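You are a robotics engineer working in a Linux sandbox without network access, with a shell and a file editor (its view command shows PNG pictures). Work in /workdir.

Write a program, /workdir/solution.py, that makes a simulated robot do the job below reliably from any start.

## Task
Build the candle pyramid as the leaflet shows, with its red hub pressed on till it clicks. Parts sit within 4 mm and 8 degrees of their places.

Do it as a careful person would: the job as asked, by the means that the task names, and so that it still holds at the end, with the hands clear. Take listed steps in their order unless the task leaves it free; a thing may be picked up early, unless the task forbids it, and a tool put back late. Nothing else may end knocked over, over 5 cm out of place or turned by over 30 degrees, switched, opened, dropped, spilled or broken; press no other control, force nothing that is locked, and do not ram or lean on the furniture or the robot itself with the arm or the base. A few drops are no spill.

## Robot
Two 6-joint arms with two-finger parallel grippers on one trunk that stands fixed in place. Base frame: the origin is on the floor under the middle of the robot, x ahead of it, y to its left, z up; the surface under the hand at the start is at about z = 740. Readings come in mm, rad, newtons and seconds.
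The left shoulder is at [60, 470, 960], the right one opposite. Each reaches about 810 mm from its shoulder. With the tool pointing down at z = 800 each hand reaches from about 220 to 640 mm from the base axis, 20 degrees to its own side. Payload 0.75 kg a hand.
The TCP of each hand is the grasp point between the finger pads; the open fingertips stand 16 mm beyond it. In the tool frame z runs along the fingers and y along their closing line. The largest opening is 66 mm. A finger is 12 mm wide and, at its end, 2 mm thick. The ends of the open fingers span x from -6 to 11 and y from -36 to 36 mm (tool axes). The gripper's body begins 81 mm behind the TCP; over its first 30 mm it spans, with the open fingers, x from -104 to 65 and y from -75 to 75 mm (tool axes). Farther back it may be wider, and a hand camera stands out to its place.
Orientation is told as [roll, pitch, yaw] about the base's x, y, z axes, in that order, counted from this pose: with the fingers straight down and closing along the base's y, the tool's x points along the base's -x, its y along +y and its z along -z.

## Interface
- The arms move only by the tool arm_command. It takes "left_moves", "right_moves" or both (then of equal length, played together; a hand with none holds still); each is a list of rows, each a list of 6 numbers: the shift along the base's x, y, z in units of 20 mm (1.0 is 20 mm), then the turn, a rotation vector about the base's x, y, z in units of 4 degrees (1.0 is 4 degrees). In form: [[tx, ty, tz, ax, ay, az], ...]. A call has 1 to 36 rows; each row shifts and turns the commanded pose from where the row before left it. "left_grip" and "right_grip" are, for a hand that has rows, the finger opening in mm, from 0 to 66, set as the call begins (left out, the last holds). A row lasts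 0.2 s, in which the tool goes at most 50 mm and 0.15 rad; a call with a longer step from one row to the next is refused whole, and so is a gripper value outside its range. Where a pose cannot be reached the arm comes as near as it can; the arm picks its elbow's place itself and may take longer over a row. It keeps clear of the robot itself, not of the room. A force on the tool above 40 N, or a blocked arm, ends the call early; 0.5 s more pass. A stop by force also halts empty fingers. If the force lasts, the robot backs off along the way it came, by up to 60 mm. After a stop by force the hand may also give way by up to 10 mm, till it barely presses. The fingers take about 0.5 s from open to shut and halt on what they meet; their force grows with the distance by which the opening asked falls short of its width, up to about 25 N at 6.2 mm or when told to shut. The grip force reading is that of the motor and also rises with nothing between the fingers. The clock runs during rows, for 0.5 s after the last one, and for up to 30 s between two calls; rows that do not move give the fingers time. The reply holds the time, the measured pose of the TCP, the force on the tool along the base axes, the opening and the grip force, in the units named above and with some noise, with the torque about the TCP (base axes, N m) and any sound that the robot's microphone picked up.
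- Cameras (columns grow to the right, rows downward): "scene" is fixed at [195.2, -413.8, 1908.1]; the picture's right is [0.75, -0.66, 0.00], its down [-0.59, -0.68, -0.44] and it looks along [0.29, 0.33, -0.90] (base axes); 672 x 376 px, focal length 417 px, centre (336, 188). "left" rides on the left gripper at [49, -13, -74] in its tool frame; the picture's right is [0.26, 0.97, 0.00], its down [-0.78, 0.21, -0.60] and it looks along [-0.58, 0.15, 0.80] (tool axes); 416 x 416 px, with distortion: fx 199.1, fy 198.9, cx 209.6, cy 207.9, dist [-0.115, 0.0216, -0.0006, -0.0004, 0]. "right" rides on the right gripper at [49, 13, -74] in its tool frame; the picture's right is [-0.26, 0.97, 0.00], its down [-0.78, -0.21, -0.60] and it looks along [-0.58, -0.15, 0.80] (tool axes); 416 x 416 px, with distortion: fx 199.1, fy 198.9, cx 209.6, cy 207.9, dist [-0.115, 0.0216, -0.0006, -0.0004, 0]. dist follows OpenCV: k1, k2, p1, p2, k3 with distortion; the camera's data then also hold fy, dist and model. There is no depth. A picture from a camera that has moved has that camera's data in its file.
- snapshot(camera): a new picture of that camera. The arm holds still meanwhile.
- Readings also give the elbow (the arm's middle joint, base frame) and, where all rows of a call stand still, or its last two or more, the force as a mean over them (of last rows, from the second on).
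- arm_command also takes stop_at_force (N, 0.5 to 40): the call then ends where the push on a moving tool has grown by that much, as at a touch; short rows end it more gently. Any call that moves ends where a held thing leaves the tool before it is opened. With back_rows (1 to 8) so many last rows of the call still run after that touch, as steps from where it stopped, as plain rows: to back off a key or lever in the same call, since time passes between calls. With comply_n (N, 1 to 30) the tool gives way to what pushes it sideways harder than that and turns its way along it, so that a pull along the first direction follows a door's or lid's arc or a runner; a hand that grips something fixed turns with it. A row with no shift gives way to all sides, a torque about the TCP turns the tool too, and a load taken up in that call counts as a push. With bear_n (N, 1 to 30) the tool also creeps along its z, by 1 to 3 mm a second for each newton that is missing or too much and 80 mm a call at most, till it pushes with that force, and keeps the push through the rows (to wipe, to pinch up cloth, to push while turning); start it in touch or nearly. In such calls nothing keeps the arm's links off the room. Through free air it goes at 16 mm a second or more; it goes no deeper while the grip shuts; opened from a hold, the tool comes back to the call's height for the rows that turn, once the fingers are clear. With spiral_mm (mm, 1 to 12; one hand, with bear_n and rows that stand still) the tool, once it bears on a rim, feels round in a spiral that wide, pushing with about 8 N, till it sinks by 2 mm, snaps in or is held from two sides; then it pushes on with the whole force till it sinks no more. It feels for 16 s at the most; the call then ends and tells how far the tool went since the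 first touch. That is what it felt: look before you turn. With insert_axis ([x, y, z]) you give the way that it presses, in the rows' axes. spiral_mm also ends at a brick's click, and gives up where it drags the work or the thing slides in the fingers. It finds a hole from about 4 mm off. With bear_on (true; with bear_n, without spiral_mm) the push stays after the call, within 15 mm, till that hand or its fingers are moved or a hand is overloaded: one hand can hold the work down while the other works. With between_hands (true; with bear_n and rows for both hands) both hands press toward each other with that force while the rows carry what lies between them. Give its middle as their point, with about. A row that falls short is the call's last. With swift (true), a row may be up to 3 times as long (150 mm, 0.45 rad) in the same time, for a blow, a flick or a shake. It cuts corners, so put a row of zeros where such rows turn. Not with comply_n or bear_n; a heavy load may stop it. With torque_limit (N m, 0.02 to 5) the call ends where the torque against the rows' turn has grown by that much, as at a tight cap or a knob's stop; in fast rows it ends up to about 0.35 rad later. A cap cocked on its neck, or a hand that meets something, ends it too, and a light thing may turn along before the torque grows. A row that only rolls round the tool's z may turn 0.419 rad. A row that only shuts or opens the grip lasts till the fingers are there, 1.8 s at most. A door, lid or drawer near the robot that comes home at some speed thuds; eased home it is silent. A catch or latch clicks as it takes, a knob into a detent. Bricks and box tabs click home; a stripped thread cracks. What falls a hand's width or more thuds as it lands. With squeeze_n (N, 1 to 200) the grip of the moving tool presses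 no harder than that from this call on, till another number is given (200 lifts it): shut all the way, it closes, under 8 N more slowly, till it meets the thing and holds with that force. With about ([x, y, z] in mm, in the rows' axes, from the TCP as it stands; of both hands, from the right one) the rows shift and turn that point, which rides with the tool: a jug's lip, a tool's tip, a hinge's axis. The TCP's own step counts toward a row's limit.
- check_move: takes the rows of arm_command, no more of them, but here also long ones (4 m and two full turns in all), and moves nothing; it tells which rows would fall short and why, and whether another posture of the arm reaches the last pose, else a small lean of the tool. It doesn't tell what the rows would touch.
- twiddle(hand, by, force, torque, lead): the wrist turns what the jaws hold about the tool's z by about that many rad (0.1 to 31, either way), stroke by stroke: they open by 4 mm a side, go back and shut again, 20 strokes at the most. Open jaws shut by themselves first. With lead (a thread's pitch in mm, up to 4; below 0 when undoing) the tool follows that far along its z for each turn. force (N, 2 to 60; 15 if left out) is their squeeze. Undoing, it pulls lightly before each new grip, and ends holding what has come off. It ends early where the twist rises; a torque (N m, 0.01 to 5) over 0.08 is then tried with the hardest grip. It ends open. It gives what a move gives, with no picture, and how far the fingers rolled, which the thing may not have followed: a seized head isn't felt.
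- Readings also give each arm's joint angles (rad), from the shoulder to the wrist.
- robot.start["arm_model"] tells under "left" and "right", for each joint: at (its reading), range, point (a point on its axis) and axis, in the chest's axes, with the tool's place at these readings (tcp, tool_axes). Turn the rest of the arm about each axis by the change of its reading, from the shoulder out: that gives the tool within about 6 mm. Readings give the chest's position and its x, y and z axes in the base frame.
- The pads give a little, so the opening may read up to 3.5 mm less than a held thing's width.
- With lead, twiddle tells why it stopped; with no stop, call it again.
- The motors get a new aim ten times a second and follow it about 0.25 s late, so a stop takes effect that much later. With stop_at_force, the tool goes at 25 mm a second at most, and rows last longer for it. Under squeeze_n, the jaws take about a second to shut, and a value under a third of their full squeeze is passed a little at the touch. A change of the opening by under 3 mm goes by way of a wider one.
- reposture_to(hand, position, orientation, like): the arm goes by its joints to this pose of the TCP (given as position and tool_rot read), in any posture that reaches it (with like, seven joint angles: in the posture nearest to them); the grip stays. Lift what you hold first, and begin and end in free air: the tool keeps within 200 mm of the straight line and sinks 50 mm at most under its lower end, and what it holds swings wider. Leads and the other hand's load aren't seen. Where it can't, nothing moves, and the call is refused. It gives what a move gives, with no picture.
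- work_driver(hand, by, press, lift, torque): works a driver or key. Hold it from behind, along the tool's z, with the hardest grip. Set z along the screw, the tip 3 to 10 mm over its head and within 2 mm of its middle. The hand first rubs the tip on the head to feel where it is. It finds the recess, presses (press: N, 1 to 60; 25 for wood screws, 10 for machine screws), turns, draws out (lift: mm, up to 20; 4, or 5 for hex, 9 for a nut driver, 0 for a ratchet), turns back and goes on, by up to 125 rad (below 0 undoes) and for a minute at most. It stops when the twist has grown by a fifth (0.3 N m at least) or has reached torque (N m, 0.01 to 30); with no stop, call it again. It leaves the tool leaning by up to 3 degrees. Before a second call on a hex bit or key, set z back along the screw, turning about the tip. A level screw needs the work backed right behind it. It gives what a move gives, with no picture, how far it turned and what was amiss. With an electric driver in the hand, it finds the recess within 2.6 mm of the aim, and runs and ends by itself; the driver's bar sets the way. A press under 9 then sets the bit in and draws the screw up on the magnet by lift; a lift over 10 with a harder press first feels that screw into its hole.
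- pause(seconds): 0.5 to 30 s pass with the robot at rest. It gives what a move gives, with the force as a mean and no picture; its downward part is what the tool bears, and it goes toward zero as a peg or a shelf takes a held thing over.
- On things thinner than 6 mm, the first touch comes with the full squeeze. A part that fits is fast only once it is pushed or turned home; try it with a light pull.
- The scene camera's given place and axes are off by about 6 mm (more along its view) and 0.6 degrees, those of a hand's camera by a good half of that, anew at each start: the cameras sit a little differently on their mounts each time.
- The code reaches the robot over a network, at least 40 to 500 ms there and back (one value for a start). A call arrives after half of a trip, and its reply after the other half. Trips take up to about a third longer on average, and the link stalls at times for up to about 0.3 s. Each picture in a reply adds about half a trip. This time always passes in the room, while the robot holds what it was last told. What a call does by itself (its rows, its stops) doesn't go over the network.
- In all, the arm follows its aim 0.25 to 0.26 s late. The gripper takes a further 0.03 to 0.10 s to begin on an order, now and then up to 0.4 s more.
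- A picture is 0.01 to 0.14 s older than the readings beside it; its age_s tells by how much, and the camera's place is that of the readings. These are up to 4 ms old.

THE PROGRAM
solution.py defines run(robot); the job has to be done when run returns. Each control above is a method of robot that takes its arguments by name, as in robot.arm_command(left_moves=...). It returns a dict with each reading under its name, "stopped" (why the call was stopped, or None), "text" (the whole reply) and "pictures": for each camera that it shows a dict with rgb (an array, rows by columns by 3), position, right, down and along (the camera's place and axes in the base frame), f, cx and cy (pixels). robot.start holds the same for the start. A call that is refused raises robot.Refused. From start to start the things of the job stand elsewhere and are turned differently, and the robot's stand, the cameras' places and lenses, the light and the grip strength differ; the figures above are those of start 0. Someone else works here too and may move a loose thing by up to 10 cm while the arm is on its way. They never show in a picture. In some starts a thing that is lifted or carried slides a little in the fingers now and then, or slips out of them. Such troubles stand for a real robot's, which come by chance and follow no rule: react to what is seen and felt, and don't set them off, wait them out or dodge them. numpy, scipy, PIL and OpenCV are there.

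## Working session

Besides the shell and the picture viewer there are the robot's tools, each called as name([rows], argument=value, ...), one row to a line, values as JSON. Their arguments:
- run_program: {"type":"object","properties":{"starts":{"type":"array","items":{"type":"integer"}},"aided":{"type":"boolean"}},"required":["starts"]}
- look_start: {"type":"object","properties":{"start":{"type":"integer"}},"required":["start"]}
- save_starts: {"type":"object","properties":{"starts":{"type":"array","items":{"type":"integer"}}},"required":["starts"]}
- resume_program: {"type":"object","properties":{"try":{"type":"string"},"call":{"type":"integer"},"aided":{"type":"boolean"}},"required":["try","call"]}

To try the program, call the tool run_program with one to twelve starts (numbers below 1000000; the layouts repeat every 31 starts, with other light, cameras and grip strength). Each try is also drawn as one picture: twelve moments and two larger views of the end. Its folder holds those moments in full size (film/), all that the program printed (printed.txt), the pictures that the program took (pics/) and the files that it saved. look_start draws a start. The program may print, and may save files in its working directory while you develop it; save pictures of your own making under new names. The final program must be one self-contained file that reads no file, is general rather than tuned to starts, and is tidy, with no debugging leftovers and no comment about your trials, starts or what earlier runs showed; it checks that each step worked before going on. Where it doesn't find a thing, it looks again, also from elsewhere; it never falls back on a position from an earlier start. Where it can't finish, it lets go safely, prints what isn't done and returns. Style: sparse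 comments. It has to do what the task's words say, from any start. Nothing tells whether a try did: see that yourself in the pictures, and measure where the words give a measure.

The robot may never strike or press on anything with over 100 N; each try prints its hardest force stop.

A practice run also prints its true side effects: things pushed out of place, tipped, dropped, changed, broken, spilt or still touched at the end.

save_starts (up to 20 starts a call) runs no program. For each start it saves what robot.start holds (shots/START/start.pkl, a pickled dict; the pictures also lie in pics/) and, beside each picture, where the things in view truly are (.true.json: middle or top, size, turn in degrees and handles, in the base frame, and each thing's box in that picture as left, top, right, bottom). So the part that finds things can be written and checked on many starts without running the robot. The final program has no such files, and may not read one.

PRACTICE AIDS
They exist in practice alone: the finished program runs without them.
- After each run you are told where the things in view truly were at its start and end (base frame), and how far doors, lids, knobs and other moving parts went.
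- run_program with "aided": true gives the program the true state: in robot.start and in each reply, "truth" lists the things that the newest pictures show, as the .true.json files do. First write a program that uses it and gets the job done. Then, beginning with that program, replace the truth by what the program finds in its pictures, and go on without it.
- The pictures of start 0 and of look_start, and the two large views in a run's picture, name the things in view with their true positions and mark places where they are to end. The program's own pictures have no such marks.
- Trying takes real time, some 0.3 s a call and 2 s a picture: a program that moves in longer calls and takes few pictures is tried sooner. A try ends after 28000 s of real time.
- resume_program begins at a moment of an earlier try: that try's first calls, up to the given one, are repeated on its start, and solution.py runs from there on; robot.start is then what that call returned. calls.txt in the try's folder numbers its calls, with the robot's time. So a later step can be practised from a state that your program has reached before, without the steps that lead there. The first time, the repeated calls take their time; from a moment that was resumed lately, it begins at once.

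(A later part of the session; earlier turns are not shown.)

```bash
cd /workdir && cat src/i_plan.py
```

```text
# ---------------------------------------------------------------- grips and seats

BACK_OFF, HOVER = 45, 18


def backed(distance):
    return Pose((0, 0, -distance))


def turned(angle):
    return Pose(R=rot_z(angle))


class Part:
    """How a kind of part is held and where it sits.

    A hold is (point, finger depth beyond it, tilts of the tool, cost, roll about x).  Rolled holds serve to shift a
    part that no plain hold gets at.  `entry` is how far the part goes into its seat.
    """

    def __init__(self, shape, thickness, opening, turns, holds, host=None, seats=(), entry=0.0, rise=None, azimuths=(0,)):
        self.thickness, self.opening, self.host, self.seats = thickness, opening, host, list(seats)
        self.entry, self.rise = entry, (rise or entry) + HOVER
        self.period = 2 * np.pi / turns if turns < 24 else 0
        self.turns = turned(np.arange(turns) * 2 * np.pi / turns)
        rows = [(*point, depth, tilt, flip, roll, azimuth, cost) for point, depth, tilts, cost, roll in holds
                for tilt, flip, azimuth in itertools.product(tilts, (0, 1), azimuths)]
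        *point, depth, tilt, flip, roll, azimuth, costs = np.array(rows).T
        costs += 0.3 * ((np.minimum(np.abs(tilt), 100) - 40) / 30) ** 2 + 0.4 * (tilt < 0) + 0.5 * flip
        R = rot_x(roll * DEG) @ tool_axes(azimuth * DEG, tilt * DEG, flip * np.pi)
        grips = Pose(np.transpose(point) - R @ PAD + R[..., 2] * depth[:, None], R)
        balls = hand_balls(opening)[hand_balls(opening)[:, 2] < -60]
        room = [(shape.distance(points, np.full(len(balls), 99.0)) - balls[:, 3]).min() for points in grips(balls[:, :3])]
        free = np.array(room) > 1
        self.grips, self.costs, self.plain = grips[free], costs[free], roll[free] == 0


def on_axis(height, depth, tilts, cost=0.0):
    return (0, 0, height), depth, tilts, cost, 0


ASKEW = (45, 60, 75, 90, 115, 135)
PARTS = dict(
    base=Part(BASE, 15, 40, 3, [on_axis(32, 6, (15, 30, 45))], azimuths=range(0, 120, 15)),
    turntable=Part(TURNTABLE, 13, 40, 24, [on_axis(88, 7, (35, 50, 65, 80)), on_axis(70, 7, (50, 65, 80), 0.15)], "base", [Pose((0, 0, 20))], 20),
    tree=Part(TREE, 27, 46, 24, [on_axis(22, 5, (15, 30, *ASKEW))], "turntable", [Pose((*xy, 29.7)) for xy in TREE_HOLES], 7.3),
    pillar=Part(PILLAR, 13, 34, 24, [on_axis(z, 7, (30, 45, 60, 75), (z - 70) / 200) for z in (70, 105, 130)] + [on_axis(105, 2.5, ASKEW, 1)],
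                "base", [Pose((*xy, 8)) for xy in PILLAR_HOLES], 12),
    yoke=Part(YOKE, 12, 30, 3, [((0, r, 5.5), 0.5, (20, 30, 40, 50), 0, 0) for r in (34, 44)], "base", [Pose((0, 0, 170))], 12, 60, [-90]),
    candle=Part(CANDLE, 12, 34, 24, [on_axis(52, 7, (15, 30, 45, 60, 75)), on_axis(48, 2, ASKEW, 1)],
                "base", [Pose((*xy, 23.8)) for xy in CUPS], 12.7),
    hub=Part(HUB, 62.5, OPEN, 24, [on_axis(16, 6, (30, 45, 60, 75))], "turntable", [Pose((0, 0, 195))], 13),
    vane=Part(VANE, 8, 19, 1, [((x, 0, 5), 0, range(-60, 61, 15), (x / 19) ** 2, 0) for x in (3, 12, 21)]
              + [((x, 0, 4.6), 3, range(-48, 49, 12), 1 + abs(off) / 30, flat + off) for x in (15, 25) for flat in (0, 90, 180, 270)
                 for off in (-30, -18, -6, 6, 18, 30)], "hub", SLOTS, 16.4))


def strain(q, spare=0.0):
    """A cost for joints near their limits, infinite beyond them."""
    margin = np.minimum(q - JOINT_LOW, JOINT_HIGH - q)
    cost = np.maximum(1 - margin / vec(0.2, 0.2, 0.6, 0.4, 0.3, 0.4), 0) ** 2 @ vec(1, 1, 2, 1, 1, 1)
    return np.where((margin > -spare).all(-1), cost, np.inf)


def cheapest(options):
    """The option (cost, ...) with the least finite cost, or None."""
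    return min((option for option in options if np.isfinite(option[0])), key=lambda option: option[0], default=None)


class Planner(Mover):
    turns = 0

    def access(self, arm, body, poses, grips, rise, wanted=True):
        """Costs [pose, grip] of holding a body there, with room to leave upward with it and backward without it.

        A hand that would be tucked under the vanes is hard to get out, which costs extra.
        """
        part = PARTS[body.kind]
        tools = poses[:, None] * grips
        stations = [tools * backed(BACK_OFF * s) for s in (0, 0.4, 1)] + [tools.shifted(EZ * rise * s) for s in (0.5, 1) if rise]
        q = np.array([arm.solve(station) for station in stations])
        spare, least = (0.04, 1) if body is arm.held else (0, 3)
        cost = np.where(wanted & (np.ptp(q, axis=0) < 0.9).all(-1), strain(q, spare).max(0), np.inf)
        cost += norm((q[0] - arm.ready) * JOINT_COST, axis=-1) / 1500 + self.random.random(cost.shape) * self.unrest
        room = np.full(cost.shape, 12.0)
        for k, station in enumerate(q):
            ok = np.isfinite(cost) & (room > least)
            if ok.any():
                width = part.opening if k < 3 else part.thickness
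                room[ok] = np.minimum(room[ok], self.clearance(arm, station[ok], width, False, [body], 12, False, True))
        cost = np.where(room > least, cost + (1 - room / 12) ** 2, np.inf)
        ok = np.isfinite(cost) & (tools.p[..., 2] < TABLE_Z + 150)
        if ok.any() and self.seated("vane"):
            overhead = [self.clearance(arm, arm.solve(tools[ok].shifted(EZ * up)), None, False, [body], 20, False) for up in (75, 110, 150)]
            cost[ok] += np.clip(20 - np.min(overhead, 0), 0, 30) / 7
        return cost

    def takings(self, arm, body, pose=None, wanted=True):
        """For each grip, the cost of taking a body with it and the tool's pose on the body."""
        part = PARTS[body.kind]
        cost = self.access(arm, body, (pose or body.pose) * part.turns, part.grips, 40, wanted)
        return cost.min(0) + part.costs, part.turns[cost.argmin(0)] * part.grips

    def settings(self, arm, body, goal, rise, wanted=True):
        """For each grip, or the one that the body is held with, the cost of setting it at a goal and its pose there."""
        part = PARTS[body.kind]
        grips = body.local.inv()[None] if body is arm.held else part.grips
        if goal.p[2] > TABLE_Z + 100:
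            wanted = wanted & (np.abs(grips.R[:, 2, 1]) < 0.25) & (grips.R[:, 2, 2] < 0.3)
        cost = self.access(arm, body, goal * part.turns, grips, rise, wanted)
        return cost.min(0), goal * part.turns[cost.argmin(0)]

    def taking(self, bodies):
        """The easiest way to take up one of these bodies, as (cost, arm, body, grip)."""
        for plain in (True, False):
            best = cheapest((costs.min() + 0.5 * body.failures, arm, body, grips[costs.argmin()]) for arm in self.arms.values()
                            for body in bodies for costs, grips in [self.takings(arm, body, None, PARTS[body.kind].plain == plain)])
            if best:
                return best
        return None

    @contextlib.contextmanager
    def supposing(self, angle=0.0, due=None, gone=(), empty=None):
        """Plans as if the rotor were turned, the pyramid built up to a body that is due, some bodies gone or a hand empty."""
        states = {node: dict(vars(node)) for node in [*self.bodies, *self.arms.values()]}
        if empty:
            empty.held = None
        self.rotor.local = turned(angle) * self.rotor.local
        for body in gone:
            body.shape = None
        for kind in STEPS[:STEPS.index(due.kind) + (due.kind == "vane")] if due else ():
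            for body, seat in zip([body for body in self.of_kind(kind) if not body.seat and body is not due], self.free_seats(kind)):
                body.parent, body.local, body.seat = self.host(kind), seat, seat
        try:
            yield
        finally:
            for node, state in states.items():
                vars(node).update(state)

    def next_step(self):
        return next((kind for kind in STEPS if self.free_seats(kind)), None)

    def loose(self, *kinds):
        return [body for body in self.of_kind(*kinds) if not body.seat and not body.lost]

    def blocker(self, body):
        """The loose part that keeps both hands from this one, if there is one."""
        others = sorted(set(self.loose(*STEPS)) - {body}, key=lambda other: norm(other.pose(other.shape.centre) - body.pose.p))
        for k, other in enumerate(others[:5]):
            with self.supposing(gone=others[:k + 1]):
                if self.taking([body]):
                    return other
        return None

    def seatings(self, body, wanted):
        """Costs of seating a body with each wanted grip of each arm, as {(arm, seat, turn of the rotor): costs}."""
        costs, tried = {}, set()
        for angle in sorted(np.arange(-160, 181, 20) * DEG, key=abs) if self.can_turn(body.kind) else [0]:
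            effort = (0.4 + 0.6 * self.turns) * bool(angle) + 0.2 * abs(angle)
            with self.supposing(angle):
                for (arm, grips), seat in itertools.product(wanted.items(), self.free_seats(body.kind)):
                    direction = arm, round((heading(seat.p) + angle) / DEG) % 360
                    if np.any(grips) and direction not in tried:
                        tried.add(direction)
                        goal = self.host(body.kind).pose * seat
                        costs[arm, seat, angle] = self.settings(arm, body, goal, PARTS[body.kind].rise, grips)[0] + effort
        return costs

    def can_turn(self, kind):
        return kind == "tree" or kind == "vane" and bool(self.seated(kind))

    def plan(self, kind, sources):
        """For each seat that can be filled, the best way as (cost, arm, body, grip, seat, turn of the rotor)."""
        takings = {(arm, body): self.takings(arm, body, None, PARTS[kind].plain) for arm in self.arms.values() for body in sources}
        wanted = {arm: np.isfinite([takings[arm, body][0] for body in sources]).any(0) for arm in self.arms.values()}
        options = []
        for (arm, seat, angle), setting in self.seatings(sources[0], wanted).items():
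            for body in sources:
                total = takings[arm, body][0] + setting + 0.5 * body.failures + 3 * bool(body.seat)
                options.append((total.min(), arm, body, takings[arm, body][1][total.argmin()], seat, angle))
        plans = [cheapest(option for option in options if option[4] is seat) for seat in self.free_seats(kind)]
        return [plan for plan in plans if plan]

    def twisting(self, arm, angle):
        """The best grip for turning the rotor by its column, as (cost, arm, grip)."""
        rotor, part = self.rotor, PARTS["turntable"]
        grips = part.turns[:, None] * part.grips
        cost, start = np.broadcast_to(part.costs, grips.p.shape[:-1]), arm.solve(rotor.pose * grips)
        for share in (0, 0.5, 1.1):
            with self.supposing(angle * share):
                cost = cost + self.access(arm, rotor, rotor.pose * part.turns, part.grips, 0, np.isfinite(cost)) / 2
                cost[np.abs(arm.solve(rotor.pose * grips) - start).max(-1) > 2.2] = np.inf
        return cost.min(), arm, grips[np.unravel_index(cost.argmin(), cost.shape)]

    def nudging(self, arm, angle):
        """The best way for shut fingers to push a seated vane round, as (cost, arm, poses of the tool)."""
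        way = np.sign(angle)
        gaps = [heading(vane.pose.R[:, 0]) - way * 30 * DEG for vane in self.seated("vane")]
        gap, azimuth, tilt, roll = combinations(gaps, np.arange(-90, 91, 30) * DEG, vec(15, 30, 45) * DEG, np.arange(4) * np.pi / 2)
        arcs = np.linspace(0, angle + way * 14 * DEG, 7)
        tools = Pose(self.hub.pose((0, 0, 33)) + 100 * level(gap + arcs[:, None]), tool_axes(azimuth, tilt, roll)) * Pose((-1, 0, 16))
        stations = [(arcs[k], arm.solve(tools[k] * backed(back))) for k, back in ((0, 0), (6, 0), (2, 0), (4, 0), (0, 60), (6, 60))]
        q = np.array([station for _, station in stations])
        cost = np.where((np.ptp(q, axis=0) < 1.2).all(-1), strain(q).max(0) + norm((q[0] - arm.ready) * JOINT_COST, axis=-1) / 1000, np.inf)
        room = np.full(len(cost), 12.0)
        for arc, station in stations:
            ok = np.isfinite(cost) & (room > 5)
            with self.supposing(arc):
                room[ok] = np.minimum(room[ok], self.clearance(arm, station[ok], 0, False, (), 12, False) if ok.any() else 0)
        cost = np.where(room > 5, cost + 2 * (1 - room / 12) ** 2 + self.random.random(len(cost)) * self.unrest, np.inf)
        return cost.min(), arm, tools[:, cost.argmin()]

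    def room_around(self, body, pose, cap):
        """The room between a body at this pose and the other things; none beyond the part of the table that they span."""
        points = pose(body.shape.skin)
        if (points[:, :2] @ self.table[:, :2].T + self.table[:, 2]).max() > 10:
            return 0.0
        return self.distances(points, np.full(len(points), float(cap)), [body]).min()

    def stopovers(self, arm):
        """Free places on the table for what an arm holds, each with the cost of seating it from there."""
        body, part, places = arm.held, PARTS[arm.held.kind], []
        due = None if body.kind == self.next_step() else body
        needs = dict.fromkeys(self.arms.values(), np.full(len(part.costs), 12.0))
        with self.supposing(due=due, empty=arm):
            for (taker, _, _), costs in self.seatings(body, dict.fromkeys(needs, part.plain)).items():
                needs[taker] = np.minimum(needs[taker], costs)
        rests = [rest for rest in RESTS if rest.kind == body.kind and rest.on_table]
        as_held = Pose(-EZ * (body.shape.corners @ body.pose.R[2]).min(), body.pose.R)
        for poses in ([rest.pose for rest in rests if not rest.rare], [rest.pose for rest in rests], [as_held]):
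            options = []
            for pose in poses:
                spots = Pose(self.random.uniform((250, -400, TABLE_Z), (580, 560, TABLE_Z), (2500, 3)), rot_z(self.random.uniform(0, 2 * np.pi, 2500))) * pose
                spots = spots[self.distances(spots(body.shape.centre[None])[:, 0], np.full(2500, 35.0), [body]) > 30]
                cost = strain(arm.solve(spots[:, None] * part.turns[::4] * body.local.inv())).min(1)
                spots, cost = spots[np.isfinite(cost)], cost[np.isfinite(cost)]
                tools = spots[:, None, None] * part.turns[::4, None] * part.grips[part.plain]
                cost += np.min([(strain(taker.solve(tools)) + need[part.plain]).min((1, 2), initial=20) for taker, need in needs.items()], 0)
                cost += np.maximum(250 - norm(spots.p - self.base.pose.p, axis=1), 0) / 30
                options += zip(cost + self.random.random(len(cost)), spots)
            for _, place in sorted(options, key=lambda option: option[0]):
                room = self.room_around(body, place, 50)
                setting = self.settings(arm, body, place, 30)[0][0] if room > 20 else np.inf
                if np.isfinite(setting):
                    with self.supposing(due=due, empty=arm):
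                        onward = min((self.takings(taker, body, place, need < 12)[0] + need).min() for taker, need in needs.items())
                    places.append((setting + min(onward, 14 + len(places) / 20) - room / 50, place))
                    if len(places) > 70 or sum(cost < 6 for cost, _ in places) > 7:
                        break
            if places:
                break
        return places

    def site_cost(self, pose):
        """How awkward it is for the two arms to build on a base that stands here."""
        left, right = (norm((pose.p - self.arms[name].shoulder)[:2]) for name in HANDS)
        askew = abs(wrap(heading(pose.R[:, 0]) - 30 * DEG, 120 * DEG))
        cups = pose(np.column_stack([CUPS, np.zeros(3)]))
        far_cup = norm((cups[cups[:, 1].argmax()] - self.arms["left"].shoulder)[:2])
        hand_over = np.interp(left, (675, 700), (0, 2))
        return hand_over + np.maximum(vec(left - 560, right - 590, far_cup - 685, askew / DEG - 15), 0) @ (1 / vec(50, 40, 15, 12))

    def base_sites(self):
        """The best free places for the base, each with a cost."""
        places = []
        for x, y in zip(*combinations(np.arange(340, 600, 10.0), np.arange(-220, 140, 10.0))):
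            place = min((Pose((x, y, TABLE_Z), rot_z(yaw * DEG)) for yaw in (30, 42)), key=self.site_cost)
            room = self.room_around(self.base, place, 40)
            if room > 10:
                places.append((self.site_cost(place) + 2 * (1 - room / 40) ** 2, place))
        return sorted(places, key=lambda place: place[0])[:12]

    def shoving(self, body):
        """A way for shut fingertips to push a lying vane to where it can be taken, as (cost, arm, pose, stroke)."""
        azimuth, tilt, roll = combinations(np.arange(-80, 81, 10) * DEG, np.arange(10, 56, 5) * DEG, np.arange(4) * np.pi / 2)
        hands = Pose(R=tool_axes(azimuth, tilt, roll)) * Pose(-PAD)
        middle = body.pose((52, 0, 4))
        skin = body.pose(body.shape.skin) - middle
        options = []
        for angle, length in itertools.product((0, 12, 60, 90, 120, 168, 180, 192, 240, 270, 300, 348), (35, 60)):
            way = level(heading(body.pose.R[:, 0]) + angle * DEG)
            moved = [body.pose.shifted(way * length * share) for share in (0, 0.3, 0.6, 1)]
            rooms = [self.room_around(body, pose, 20) for pose in moved]
            gap = 20 - (skin[np.abs(skin @ cross(EZ, way)) < 8] @ way).min()
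            start, stroke = hands.shifted(vec(*(middle - gap * way)[:2], TABLE_Z + 3)), way * (length + 16)
            for arm in self.arms.values() if min(rooms[1:]) >= min(rooms[0], 4) else ():
                q = np.array([arm.solve(start.shifted(step)) for step in (0, stroke / 2, stroke, 35 * EZ, stroke + 35 * EZ)])
                cost = strain(q, 0.02).max(0) + tilt / 2
                best = np.argsort(cost)[:min(np.isfinite(cost).sum(), 60)]
                if len(best):
                    room = np.min([self.clearance(arm, station[best], 0, False, [body], 12, False) for station in q], 0)
                    cost = np.where(room > -1, cost[best] - room / 4, np.inf)
                    if np.isfinite(cost.min()):
                        gain = np.subtract(*[min(norm(pose((20, 0, 0)) - taker.shoulder) for taker in self.arms.values()) for pose in moved[::3]])
                        onward = min(30 - gain / 5 if gain > 15 else np.inf, *[self.takings(taker, body, moved[-1])[0].min() for taker in self.arms.values()])
                        options.append((cost.min() + onward - rooms[-1] / 10, arm, start[best[cost.argmin()]], stroke))
        return cheapest(options)

    def watch(self, arm, target, points, distance=150, across=None):
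        """Brings a free hand's camera to where it sees most of these points, if need be across another line of sight."""
        q, distances, directions = self.viewpoints(arm, target, distance * vec(1, 1.3, 1.8, 2.4), vec(20, 35, 50) * DEG)
        cost = np.log(distances) + np.abs(directions[:, 2] + 0.5) + 0.5 * strain(q) + self.random.random(len(q)) * self.unrest
        if across is not None:
            cost += 1.5 * (directions @ unit(across * (1, 1, 0))) ** 2
        worker = self.other(arm)
        scene = [(worker.shape, worker.pose), *worker.solids(arm.name)]
        scene += [(body.shape, body.pose) for body in self.bodies if not body.lost and body is not worker.held]
        cameras = arm.pose_at(q) * arm.camera.local
        for point in points:
            rays = cameras.p - point
            local = (cameras.inv() * Pose(point)).p
            hidden = np.abs(local[:, :2]).max(1) > 0.95 * local[:, 2]
            hidden |= cast(scene, point, rays / norm(rays, axis=1, keepdims=True))[0] < distances
            own = [(shape, arm.camera.local.inv()) for shape in (fingers(OPEN - 6), hand_body(OPEN))]
            hidden |= cast(own, np.zeros(3), local / norm(local, axis=1, keepdims=True))[1] >= 0
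            cost += 4 / len(points) * hidden
        self.travel_to_best(arm, q, cost, 22)
```

```bash
cd /workdir && cat src/j_handle.py
```

```text
# ---------------------------------------------------------------- handling

def rack_follows(before, after, top, held):
    """Whether the rack around a point has kept its place in a hand's pictures, although the hand has risen."""
    points = top + np.column_stack(combinations(np.arange(-60, 61, 3.0), np.arange(-90, 91, 3.0), [0]))
    views = (before, points), (after, points), (after, (after.pose * before.pose.inv())(points))
    was, stays, follows = (pic.lookup(pic.chance(RACK) + pic.chance(WOOD), at[None])[0] for pic, at in views)
    seen = np.all([pic.lookup(pic.chance(BLACK), at[None], 1.0)[0] < 0.3 for pic, at in views], 0)
    for rays in (at - after.pose.p for _, at in views[1:]):
        seen &= cast([(held.shape, held.pose)], after.pose.p, rays / norm(rays, axis=1, keepdims=True))[1] < 0
    return np.abs(was - follows)[seen].sum() + 8 < 0.6 * np.abs(was - stays)[seen].sum()


class Handler(Planner):
    def confirm(self, arm, body):
        """Looks at a body and makes sure that it is still about where it was."""
        pic = self.look(arm.name, [body])
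        if body in pic.fits and pic.fits[body].count > 25 and pic.fits[body].support < 0.4 and not body.seat or body.lost:
            self.lose(body)
            self.discover(pic, [body.kind])
            raise Trouble(f"the {body.kind} is not where it was")
        return pic

    def approach(self, arm, body, grip, tolerance):
        """Brings the open fingers around a body."""
        self.travel(arm, arm.solve(body.pose * grip * backed(BACK_OFF)), **{arm.name + "_grip": PARTS[body.kind].opening})
        if not body.seat:
            body.loosen(variances((2, 2, 0.3), (0.3, 0.3, 2)))
        for distance in (14, 0):
            self.confirm(arm, body)
            self.reach(arm, body.pose * grip * backed(distance), tolerance + distance / 10)

    def pick(self, arm, body, grip):
        part = PARTS[body.kind]
        self.tag = "pick " + body.kind  #DEV
        self.approach(arm, body, grip, 0.8)
        before = self.confirm(arm, body)
        self.log("at grip", arm.pose.twist_to(body.pose * grip))  #DEV
        if norm(arm.pose.p - (body.pose * grip).p) > 1.3:
            self.reach(arm, body.pose * grip, 1)
        self.grip(arm, 0, squeeze_n=6)
        self.grip(arm, 0, squeeze_n=200)
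        self.log("closed", arm.width, arm.pose.twist_to(body.pose * grip))  #DEV
        if not -4 < arm.width - part.thickness < 6.5:
            self.let_go(arm, part.opening)
            self.lose(body)
            raise Trouble(f"the {body.kind} is not in the grip")
        local, place, racked = arm.pose.inv() * body.pose, body.pose, body.kind in RACKS and not body.seat and body.pose.tilt() < 8 * DEG
        across = np.round(grip.R[:, 1] * 0.75) if body.kind == "vane" else grip.R[:, 1]
        centred = Pose(R=turn_onto(local.R @ across, EY) @ local.R)
        contact = grip(PAD)
        body.put(arm, centred.shifted(local(contact) * (1, 0, 1) - centred(contact)), variances(0, 0))
        body.seat, body.trust, arm.held = None, 0.8, body
        self.unsettle(arm, 1.0, 2.0)
        start = arm.pose
        if racked:
            self.slide(arm, self.aim(arm, Pose(place.p, turn_onto(place.R[:, 2], EZ) @ place.R), 3), 1.5, free=False, settle=0)
        self.slide(arm, arm.pose.shifted(EZ * 38), 5, free=False)
        was = body.local  #DEV
        after = self.look(arm.name, [body])
        self.log("lifted", arm.width, was.twist_to(body.local))  #DEV
        if racked and rack_follows(before, after, vec(*place.p[:2], TABLE_Z + RACKS[body.kind].corners[:, 2].max()), body):
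            self.slide(arm, start, 3, free=False)
            body.put(None, place, variances((4, 4, 1), (2, 2, 4)))
            arm.held = None
            self.let_go(arm, part.opening)
            raise Trouble(f"the {body.kind} sticks in its rack")

    def unsettle(self, arm, mm, degrees):
        """Allows for the held part having slid or swung between the fingers."""
        to_origin = lever(arm.held.local.p - PAD + 5 * EZ)
        arm.held.loosen(to_origin @ variances(mm * vec(1, 0.3, 1), degrees * vec(0.6, 1, 0.6)) @ to_origin.T)

    def let_go(self, arm, opening):
        self.grip(arm, opening, squeeze_n=200)
        self.slide(arm, arm.pose * backed(BACK_OFF), 8, free=False)

    def aim(self, arm, goal, height):
        """The tool's pose that holds its part this high over a goal."""
        part, body = PARTS[arm.held.kind], arm.held
        now = goal.inv() * body.pose
        turn = heading((turn_onto(now.R[:, 2], EZ) @ now.R)[:, 0])
        return (goal * turned(turn - wrap(turn, part.period) if part.period else turn) * body.local.inv()).shifted(EZ * height)

    def hover(self, arm, goal, rise):
        """Carries the held part to above a goal."""
        cost, poses = self.settings(arm, arm.held, goal, rise)
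        if not np.isfinite(cost[0]):
            raise Trouble("the place is out of reach")
        self.travel(arm, arm.solve((poses[0] * arm.held.local.inv()).shifted(EZ * rise)))
        self.unsettle(arm, 1.5, 2)

    def put_down(self, arm, places):
        """Sets the held part on the table, at the best of these (cost, pose)."""
        body = arm.held
        self.tag = "down " + body.kind  #DEV
        best = cheapest((cost + self.settings(arm, body, place, 30)[0][0], place) for cost, place in places)
        if not best:
            raise Trouble("no place on the table")
        place = best[1]
        self.log("put down", body.kind, best[0], place.p.round(), place.tilt() / DEG)  #DEV
        self.hover(arm, place, 30)
        self.look(arm.name)
        self.reach(arm, self.aim(arm, place, 6), 1.5, body.local.p, 5)
        self.lower(arm, self.aim(arm, place, -4), 1.5)
        self.relax(arm)
        body.put(None, Pose((*body.pose.p[:2], place.p[2]), body.pose.R), variances((4, 4, 1), (2, 2, 4)))
        arm.held = None
        self.let_go(arm, PARTS[body.kind].opening)
        self.confirm(arm, body)

    def shove(self, arm, body, start, stroke):
        """Sweeps the shut fingertips over the table."""
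        self.tag = "shove"  #DEV
        body.failures += 1
        on_body = body.pose.inv() * start
        self.travel(arm, arm.solve(start.shifted(35 * EZ)), **{arm.name + "_grip": 0})
        self.confirm(arm, body)
        self.reach(arm, (body.pose * on_body).shifted(12 * EZ), 3)
        self.confirm(arm, body)
        low = (body.pose * on_body).shifted(-4 * EZ)
        self.lower(arm, low, 3)
        self.log("down", arm.force, arm.pose.p - low.p)  #DEV
        self.lower(arm, low.shifted(stroke), 3)
        self.log("shoved", arm.force, stroke, arm.pose.p - low.p)  #DEV
        self.slide(arm, arm.pose.shifted(40 * EZ - 8 * unit(stroke)), 8, free=False)
        body.local = body.local.shifted(stroke - 16 * unit(stroke))
        self.lose(body)

    def inspect(self, arm):
        """Looks with both hands at the held part and at what it goes onto."""
        near = dict(tree=["turntable"], yoke=["turntable", "pillar"], hub=["turntable", "yoke"], vane=["turntable", "yoke", "hub", "vane"])
        bodies = [self.base, arm.held] + [body for body in self.of_kind(*near.get(arm.held.kind, ())) if body.seat]
        host = self.host(arm.held.kind)
        fits = [self.look(name, bodies).fits.get(host) for name in (arm.name, OTHER[arm.name])]
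        if any(fit and fit.bad for fit in fits) and not any(fit and fit.good for fit in fits):
            self.lose(self.base)
            raise Trouble("the pyramid is not where it was")

    def push(self, arm, seat, goal, wobble):
        """Lowers the held part toward a pose of the tool; gives the height over its seat that it is then seen at."""
        host = self.host(arm.held.kind)
        self.lower(arm, goal, max(0.5 if wobble else 1.5, norm(goal.p - arm.pose.p) / 30), wobble)
        self.unsettle(arm, 1.0, 1.5)
        self.base.loosen(variances((0.2, 0.2, 0), (0, 0, 0.1)))
        if host is not self.base or arm.held.kind == "yoke":
            self.sway(0.5, 3)
        self.inspect(arm)
        self.report(arm, host, seat, "pushed")  #DEV
        return (host.pose * seat).local(arm.held.pose.p)[2]

    def press_home(self, arm, seat, height):
        """Pushes a part that has entered its seat to the bottom, the hub until it clicks; tells whether it got there."""
        kind = arm.held.kind
        for beyond in (3, 8, 15, 24, 34) if kind == "hub" else (3, 8, 15):
            if self.clicked() if kind == "hub" else height < 1.3:
                return True
            place = self.host(kind).pose * seat
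            height = self.push(arm, seat, self.aim(arm, self.upright(place) if kind in ("hub", "vane") else place, -beyond), 1.0 * (beyond > 3))
        return height < 2.8 or kind == "hub" and self.clicked()

    def clicked(self):
        return "snap" in self.heard or "click" in self.heard

    def thread_yoke(self, arm, seat):
        """Lowers the yoke over the tip of the shaft, which may lean."""
        for height in (215, 213, 196):
            goal = self.aim(arm, self.base.pose * seat, 0)
            goal = goal.shifted(self.rotor.pose((0, 0, height)) - (goal * arm.held.local).p)
            self.reach(arm, goal, 1, arm.held.local.p, 5, vec(1, 1, 0.3))
            self.inspect(arm)
            self.report(arm, self.base, seat, "thread")  #DEV
        self.reach(arm, self.aim(arm, self.base.pose * seat, PARTS["yoke"].entry + 9), 2, arm.held.local.p, 3)

    def insert(self, arm, seat):
        body = arm.held
        part, host = PARTS[body.kind], self.host(body.kind)
        self.tag = "set " + body.kind  #DEV
        self.hover(arm, host.pose * seat, part.rise)
        target = (host.pose * seat)((0, 0, part.rise - HOVER))
        skin = body.pose(body.shape.skin)
        near = np.exp(-norm(skin - target, axis=1) / (100 if body.kind == "yoke" else 30))
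        points = [*self.random.choice(skin, 8, p=near / near.sum()), *target + 9 * level(np.arange(4) * np.pi / 2) + 3 * EZ]
        self.watch(self.other(arm), target, points, 220 if body.kind == "yoke" else 150, target - arm.camera.pose.p)
        self.inspect(arm)
        self.report(arm, host, seat, "far")  #DEV
        if body.kind == "yoke":
            self.thread_yoke(arm, seat)
        self.reach(arm, self.aim(arm, host.pose * seat, part.entry + 6), 2, body.local.p, 5)
        self.heard = ""
        for attempt in range(12):
            self.inspect(arm)
            self.report(arm, host, seat, "over")  #DEV
            stray = self.random.normal(0, 0.7 * (attempt > 3), 3) * (1, 1, 0)
            self.reach(arm, self.aim(arm, host.pose * seat, part.entry + 3).shifted(stray), 0.6, body.local.p, 5, vec(1, 1, 0.3))
            height = self.push(arm, seat, self.aim(arm, host.pose * seat, part.entry - 7).shifted(stray), 1.5 * (attempt > 0))
            if (height < part.entry - 2.5 or self.clicked()) and self.press_home(arm, seat, height):
                break
            now = (host.pose * seat).local(body.pose.p)[2]
            self.slide(arm, arm.pose.shifted(EZ * (5 + max(part.entry - now, 0))), 5, free=False)
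            self.unsettle(arm, 0.7, 1)
        else:
            raise Trouble(f"the {body.kind} does not go in")
        self.relax(arm)
        body.put(host, host.pose.inv() * body.pose, variances(1.5, 2))
        body.seat, body.trust, arm.held = seat, 0.4, None
        self.let_go(arm, part.opening)
        self.tag = "done " + body.kind  #DEV
        self.turns = 0
        if body.kind in (*ROTOR, "yoke"):
            self.sway(1, 4)
        for name in HANDS:
            self.look(name)
        self.log("sits", body.kind, "after", attempt + 1, seat.local(body.local.p), body.local.tilt() / DEG, body.trust)  #DEV

    def twist(self, arm, grip, angle):
        """Turns the rotor with a light grip on its column."""
        self.approach(arm, self.rotor, grip, 1.5)
        self.grip(arm, 0, squeeze_n=5)
        angles = np.linspace(0, angle, int(abs(angle) / DEG / 3) + 3)[1:]
        self.play(arm, arm.solve(self.base.pose * turned(angles) * self.rotor.local * grip), free=False, settle=3)
        self.relax(arm)
        self.let_go(arm, PARTS["turntable"].opening)

    def nudge(self, arm, tools):
        """Dips the shut fingers between two vanes and takes them along an arc."""
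        self.travel(arm, arm.solve(tools[0] * backed(60)), **{arm.name + "_grip": 0})
        self.look(arm.name)
        eased = tools[6].shifted(10 * unit(tools[5].p - tools[6].p))
        path = [arm.q]
        for tool in (tools[0] * backed(60), *tools, eased, eased * backed(60)):
            path += list(joint_line(path[-1], arm.solve(tool), 9))
        if not self.play(arm, np.array(path[1:]), free=False):
            raise Trouble("the arm was stopped")

    def turn_rotor(self, angle):
        self.tag = "turn"  #DEV
        by_vane = bool(self.seated("vane"))
        self.turns += 1
        for step in np.clip(angle, *vec(-1, 1) * (125 if by_vane else 80) * DEG) * vec(1, 0.75, 0.5, 0.3):
            best = cheapest((self.nudging if by_vane else self.twisting)(arm, step) for arm in self.arms.values() if not arm.held)
            if best:
                break
        else:
            raise Trouble("the rotor is out of reach")
        self.turns -= step != angle
        _, arm, way = best
        before = self.rotor.local  #DEV
        self.park(self.other(arm))
        self.nudge(arm, way) if by_vane else self.twist(arm, way, step)
        self.rotor.local = turned(step) * self.rotor.local
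        self.sway(1, 5)
        self.look(arm.name)
        self.log("turned", arm.name, step / DEG, before.twist_to(self.rotor.local))  #DEV

    def straighten(self):
        """Takes hold of a seated vane and brings the leaning rotor back over the middle, where it stays."""
        self.tag = "straighten"  #DEV
        taking = self.taking(self.seated("vane"))
        if not taking:
            return self.turn_rotor(30 * DEG)
        _, arm, body, grip = taking
        body.failures += 1
        self.approach(arm, body, grip, 1.2)
        self.grip(arm, 0, squeeze_n=6)
        self.reach(arm, arm.pose.shifted((self.upright(body.pose).p - body.pose.p) * (1, 1, 0)), 1.2, step=1.5)
        self.sway(1.5, 4, rotvec(turn_onto(self.rotor.local.R[:, 2], EZ))[:2])
        self.let_go(arm, PARTS["vane"].opening)
        self.look(arm.name)
```

```bash
cd /workdir && cat src/k_build.py fake.py
```

```text
# ---------------------------------------------------------------- the job

class Builder(Handler):
    def __init__(self, robot):
        super().__init__(robot)
        self.passed_on, self.setbacks, self.reviewed = [], 0, False

    def sits_badly(self, body):
        askew = norm(body.seat.local(body.local.p) * (0.7, 0.7, 1)) > 3.5 or body.local.tilt() > 9 * DEG
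        return askew and body.kind in ("tree", "candle", "vane") and body.failures < 3

    def audit(self):
        """Takes back the parts that, also at a second look, have left their seats or sit badly."""
        doubtful = [body for body in self.seated(*STEPS) if body.trust < 0 or self.sits_badly(body)]
        for body in doubtful:
            self.log("doubt", body.kind, body.trust, body.seat.local(body.local.p), body.local.tilt() / DEG)  #DEV
            body.put(body.parent, Pose(body.seat.p, turn_onto(body.local.R[:, 2], EZ) @ body.local.R), variances(2, 3))
            body.trust = 0.1
        if doubtful and not self.base.lost:
            self.base.loosen(variances((3, 3, 0), (0, 0, 3)))
            self.review()
        for body in doubtful:
            if body.trust < 0:
                self.lose(body)
            elif self.sits_badly(body):
                self.log("sits badly", body.kind, body.seat.local(body.local.p), body.local.tilt() / DEG)  #DEV
                body.seat = None
                body.failures += 1

    def find(self, bodies):
        """Makes sure that the base and at least one of these bodies are known."""
        needed = [body for body in [self.base, *bodies] if body.lost]
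        if needed:
            self.thorough = True
            for arm in self.arms.values():
                self.park(arm)
            self.discover(self.look("scene"), LANDMARKS)
            self.search(needed, 3 if any(not body.lost for body in bodies) and not self.base.lost else 12)
        if self.base.lost or all(body.lost for body in bodies) and self.free_seats(bodies[0].kind):
            self.setbacks += 2
            raise Trouble("not found")

    def move_base(self):
        """Brings a base that stands awkwardly for the arms to a better place; tells whether it did."""
        places = [place for place in self.base_sites() if place[0] < self.site_cost(self.base.pose) - 1.5]
        self.log("site", self.base.pose.p.round(), self.site_cost(self.base.pose), [(round(float(c), 1), p.p[:2]) for c, p in places[:1]])  #DEV
        options = []
        for arm in self.arms.values() if places else ():
            costs, grips = self.takings(arm, self.base)
            for cost, place in places[:6]:
                total = cost + costs + self.settings(arm, self.base, place, 30, np.isfinite(costs))[0]
                options.append((total.min(), arm, grips[total.argmin()]))
        best = cheapest(options)
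        if best:
            self.base.failures += 1
            self.pick(best[1], self.base, best[2])
            self.put_down(best[1], places)
        return bool(best)

    def shift(self, bodies, blockers=()):
        """Takes up one of these parts, or else one that is in their way, or else shoves one; tells whether it could."""
        taking = self.taking(bodies) or self.taking([other for other in blockers if other])
        if taking:
            taking[2].failures += 1
            self.pick(*taking[1:])
            return True
        for body in bodies:
            way = body.kind == "vane" and body.pose.tilt() > 15 * DEG and self.shoving(body)
            if way:
                self.shove(way[1], body, *way[2:])
                self.find([body])
                return True
        return False

    def clear_ground(self, kind):
        """Shifts a later part that the growing pyramid would put out of reach; tells whether there was one."""
        for body in self.loose(*STEPS[STEPS.index(kind) + 1:]):
            with self.supposing(due=body):
                reachable = body.failures > 3 or self.taking([body])
            if not reachable and self.shift([body]):
                return True
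        return False

    def deliver(self, arm):
        """Seats the held part, or else turns the rotor for it or puts it down."""
        body = arm.held
        if body is self.base:
            return self.put_down(arm, self.base_sites())
        self.find([body])
        best = None
        if body.kind == self.next_step() and self.setbacks % 3 < 2:
            best = cheapest((costs[0] + bool(angle), seat, angle) for (_, seat, angle), costs in self.seatings(body, {arm: True}).items())
        if not best:
            self.put_down(arm, self.stopovers(arm))
        elif best[2]:
            self.turn_rotor(best[2])
        else:
            self.insert(arm, best[1])

    def advance(self, kind):
        """One piece of work toward seating the next part of this kind."""
        self.find([body for body in self.of_kind(kind) if not body.seat])
        if kind != self.next_step():
            return
        if kind == "turntable" and self.base.failures < 2 and self.move_base():
            return
        if kind in ("turntable", "pillar", "yoke", "hub") and not self.seated(kind) and self.clear_ground(kind):
            return
        loose = self.loose(kind)
        # A seat beyond one arm's reach can be filled by the other arm from a seat that both reach.
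        seated = [body for body in self.seated(kind) if kind in ("pillar", "candle") and body not in self.passed_on]
        plans = self.plan(kind, loose + seated) if loose else []
        self.log(kind, [(round(float(p[0]), 2), p[1].name, round(p[5] / DEG)) for p in plans])  #DEV
        if not plans:
            if not self.shift(loose, map(self.blocker, loose)):
                raise Trouble("out of reach")
            return
        _, arm, body, grip, seat, angle = (min if kind in ROTOR else max)(plans, key=lambda plan: plan[0])
        if angle:
            return self.turn_rotor(angle)
        if body.seat:
            self.passed_on.append(body)
        self.log("take", body.pose.p.round(), body.pose.tilt() / DEG, "grip", grip(PAD).round(), np.arccos(-grip.R[2, 2]) / DEG)  #DEV
        body.failures += 1
        self.pick(arm, body, grip)
        self.insert(arm, seat)
        body.failures -= 1

    def withdraw(self):
        """Gets both hands clear after something went wrong."""
        self.floor = TABLE_Z
        for arm in self.arms.values():
            with contextlib.suppress(Trouble, self.robot.Refused):
                self.relax(arm)
            with contextlib.suppress(Trouble, self.robot.Refused):
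                if self.clearance(arm, arm.q[None])[0] < 20:
                    if arm.held:
                        self.slide(arm, arm.pose.shifted(EZ * PARTS[arm.held.kind].rise), 5, free=False)
                    else:
                        self.let_go(arm, max(arm.width, 19))

    def lean(self):
        return norm(self.base.pose.local(self.hub.pose.p)[:2])

    def review(self):
        """Looks at the whole pyramid from both sides."""
        for arm in self.arms.values():
            self.park(arm)
        self.tag = "review"  #DEV
        self.sway(1, 1)
        for arm in self.arms.values():
            if not arm.held:
                self.view(arm, self.base.pose((0, 0, 120)), 280, 25 * DEG)
                self.look(arm.name)
                self.log("lean", self.base.pose.local(self.hub.pose.p))  #DEV
                self.park(arm)

    def proceed(self):
        """Does the next piece of work; tells whether all is done."""
        self.audit()
        holder, kind = next((arm for arm in self.arms.values() if arm.held), None), self.next_step()
        reviewed, self.reviewed = self.reviewed, False
        if holder:
            self.deliver(holder)
        elif kind:
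            self.advance(kind)
        elif not reviewed:
            self.review()
            self.reviewed = True
        elif self.lean() > 3:
            self.straighten()
        else:
            return True
        return False

    def build(self):
        record, rounds = 0, 0
        with contextlib.suppress(Trouble, self.robot.Refused):
            self.survey()
        while rounds < 20 and self.setbacks < 9:
            self.checkpoint()  #DEV
            if len(self.seated(*STEPS)) > record:
                record, rounds, self.setbacks = len(self.seated(*STEPS)), 0, 0
            rounds += 1
            self.unrest = min(0.4 * self.setbacks, 1.5)
            try:
                if self.proceed():
                    return
            except (Trouble, self.robot.Refused) as trouble:
                print(f"{self.next_step() or 'last look'}: {trouble}; trying again")
                self.setbacks += 1
                self.withdraw()

    def finish(self):
        """Puts down what is still held, clears the hands and tells how far the job got."""
        for arm in self.arms.values():
            for _ in range(3):
                with contextlib.suppress(Trouble, self.robot.Refused):
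                    if arm.held:
                        self.put_down(arm, self.base_sites() if arm.held is self.base else self.stopovers(arm))
                    self.park(arm)
        missing = [f"{len(self.free_seats(kind))} x {kind}" for kind in STEPS if self.free_seats(kind)]
        missing += ["the rotor leans"] * bool(not missing and self.lean() > 4)
        print("Not in place: " + ", ".join(missing) if missing else "The pyramid is built.")


def run(robot):
    builder = Builder(robot)
    builder.build()
    builder.finish()
"fake.py layouts...: the whole job with a perfect kinematic robot and no pictures"
from devrun import *
import types
class Fake:
    class Refused(Exception): pass
    def __init__(s,start): s.start=start; s.n=0; s.t=0; s.r=dict(start,stopped=None,text=''); s.truth=None
    def put(s,x): pass
    def arm_command(s,**k):
        s.n+=1; M=s.M
        for h in HANDS:
            if h+'_moves' in k:
                a=M.arms[h]; s.t+=.2*len(k[h+'_moves'])+.9; assert len(k[h+'_moves'])<=36
                q=a.aim-a.sag-a.way*a.friction if np.abs(k[h+'_moves']).any() else a.q
                s.r[h+'_joint angles']=np.insert(q,2,0)
                if h+'_grip' in k: s.r[h+'_width']=k[h+'_grip'] or PARTS[M.want_kind].thickness*('squeeze_n' in k)
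        s.r['heard']='snap' if M.want_kind=='hub' and M.tag.startswith('set') and M.heard_ok() else None; s.r['time']=s.t
        return dict(s.r)
import dev; dev.rack_follows=lambda *a:False
class Sim(Dev,Builder):
    want_kind=None; tag=''; pics=0
    def heard_ok(s): b=s.of_kind('hub')[0]; return s.rotor.pose.local(b.pose.p)[2]<196
    def pick(s,arm,body,grip): s.want_kind=body.kind; s.ops.append(arm.name[0].upper()+body.kind[:2]); super().pick(arm,body,grip)
    def turn_rotor(s,a): s.ops.append('T%d'%round(a/DEG)); s.want_kind='turntable'; super().turn_rotor(a)
    def put_down(s,a,p): s.ops.append('down'); super().put_down(a,p)
    def look(s,*a): s.pics+=1; return types.SimpleNamespace(fits={})
    def discover(s,*a): pass
    def survey(s):
        for a in s.arms.values(): s.park(a)
        s.place_racks(); s.table=ConvexHull(np.vstack([b.pose(b.shape.corners)[:,:2] for b in s.bodies if b.sure])).equations
    def shove(s,arm,body,*a): z0=body.local.p[2]; s.ops.append('SHOVE'+arm.name[0]); s.want_kind='vane'; super().shove(arm,body,*a); body.local=Pose((*body.local.p[:2],z0),body.local.R); body.trust=.8
    def search(s,*a): pass
    def checkpoint(s):
        d=dict(s.__dict__,n=0); d.pop('robot'); d.pop('survey',0); d['r']=s.robot.r; Pk(open(f'/tmp/fk_{s.lay}_{len(s.ops)}.pkl','wb')).dump(d)
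    def report(s,*a): pass
    def route(s,arm,goal,*a):
        r=super().route(arm,goal,*a)
        if not r and V:
            print('NOWAY',s.tag,arm.name,'held' if arm.held else '',[f.name for f in traceback.extract_stack()[-5:-1]],arm.q,goal,s.clearance(arm,np.array([arm.q,goal])),arm.pose.p.round(),arm.pose_at(goal).p.round(),'other',s.other(arm).pose.p.round())
            d=dict(s.__dict__,n=0,goal=goal,armname=arm.name); d.pop('robot'); d.pop('survey',0); d['r']=s.robot.r; Pk(open(f'/tmp/nw_{s.lay}_{s.robot.n}.pkl','wb')).dump(d)
        return r
    def hear(s): return ''
    def log(s,*a):
        if V: Dev.log(s,*a)
def world(n):
    S=pickle.load(open(f'/workdir/shots/{n}/start.pkl','rb')); rb=Fake(S); M=Sim(rb); rb.M=M; M.ops=[]; M.lay=n
    f=f'/workdir/shots/{n}/world.pkl'
    for b,(k,sh,x) in zip(M.bodies,pickle.load(open(f,'rb'))):
        if sh is not None: b.shape=SHAPES[sh]; b.local=Pose(*x); b.trust=.8
    return M
def again(n,k):
    M=object.__new__(Sim); M.__dict__.update(Un(open(f'/tmp/fk_{n}_{k}.pkl','rb')).load()); M.robot=Fake(M.r); M.robot.M=M; M.survey=lambda:0; return M
V=os.environ.get('V')
if __name__=='__main__':
    for n in sys.argv[1:]:
        M=again(*n.split(':')) if ':' in n else world(n); t=time.process_time(); b0=M.base.pose.p
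        try: M.build(); M.finish()
        except Exception: traceback.print_exc()
        print(n,' '.join(M.ops),'| base moved %d calls %d pics %d t %d cpu %d'%(norm(M.base.pose.p-b0),M.robot.n,M.pics,M.robot.t,time.process_time()-t),flush=True)
```

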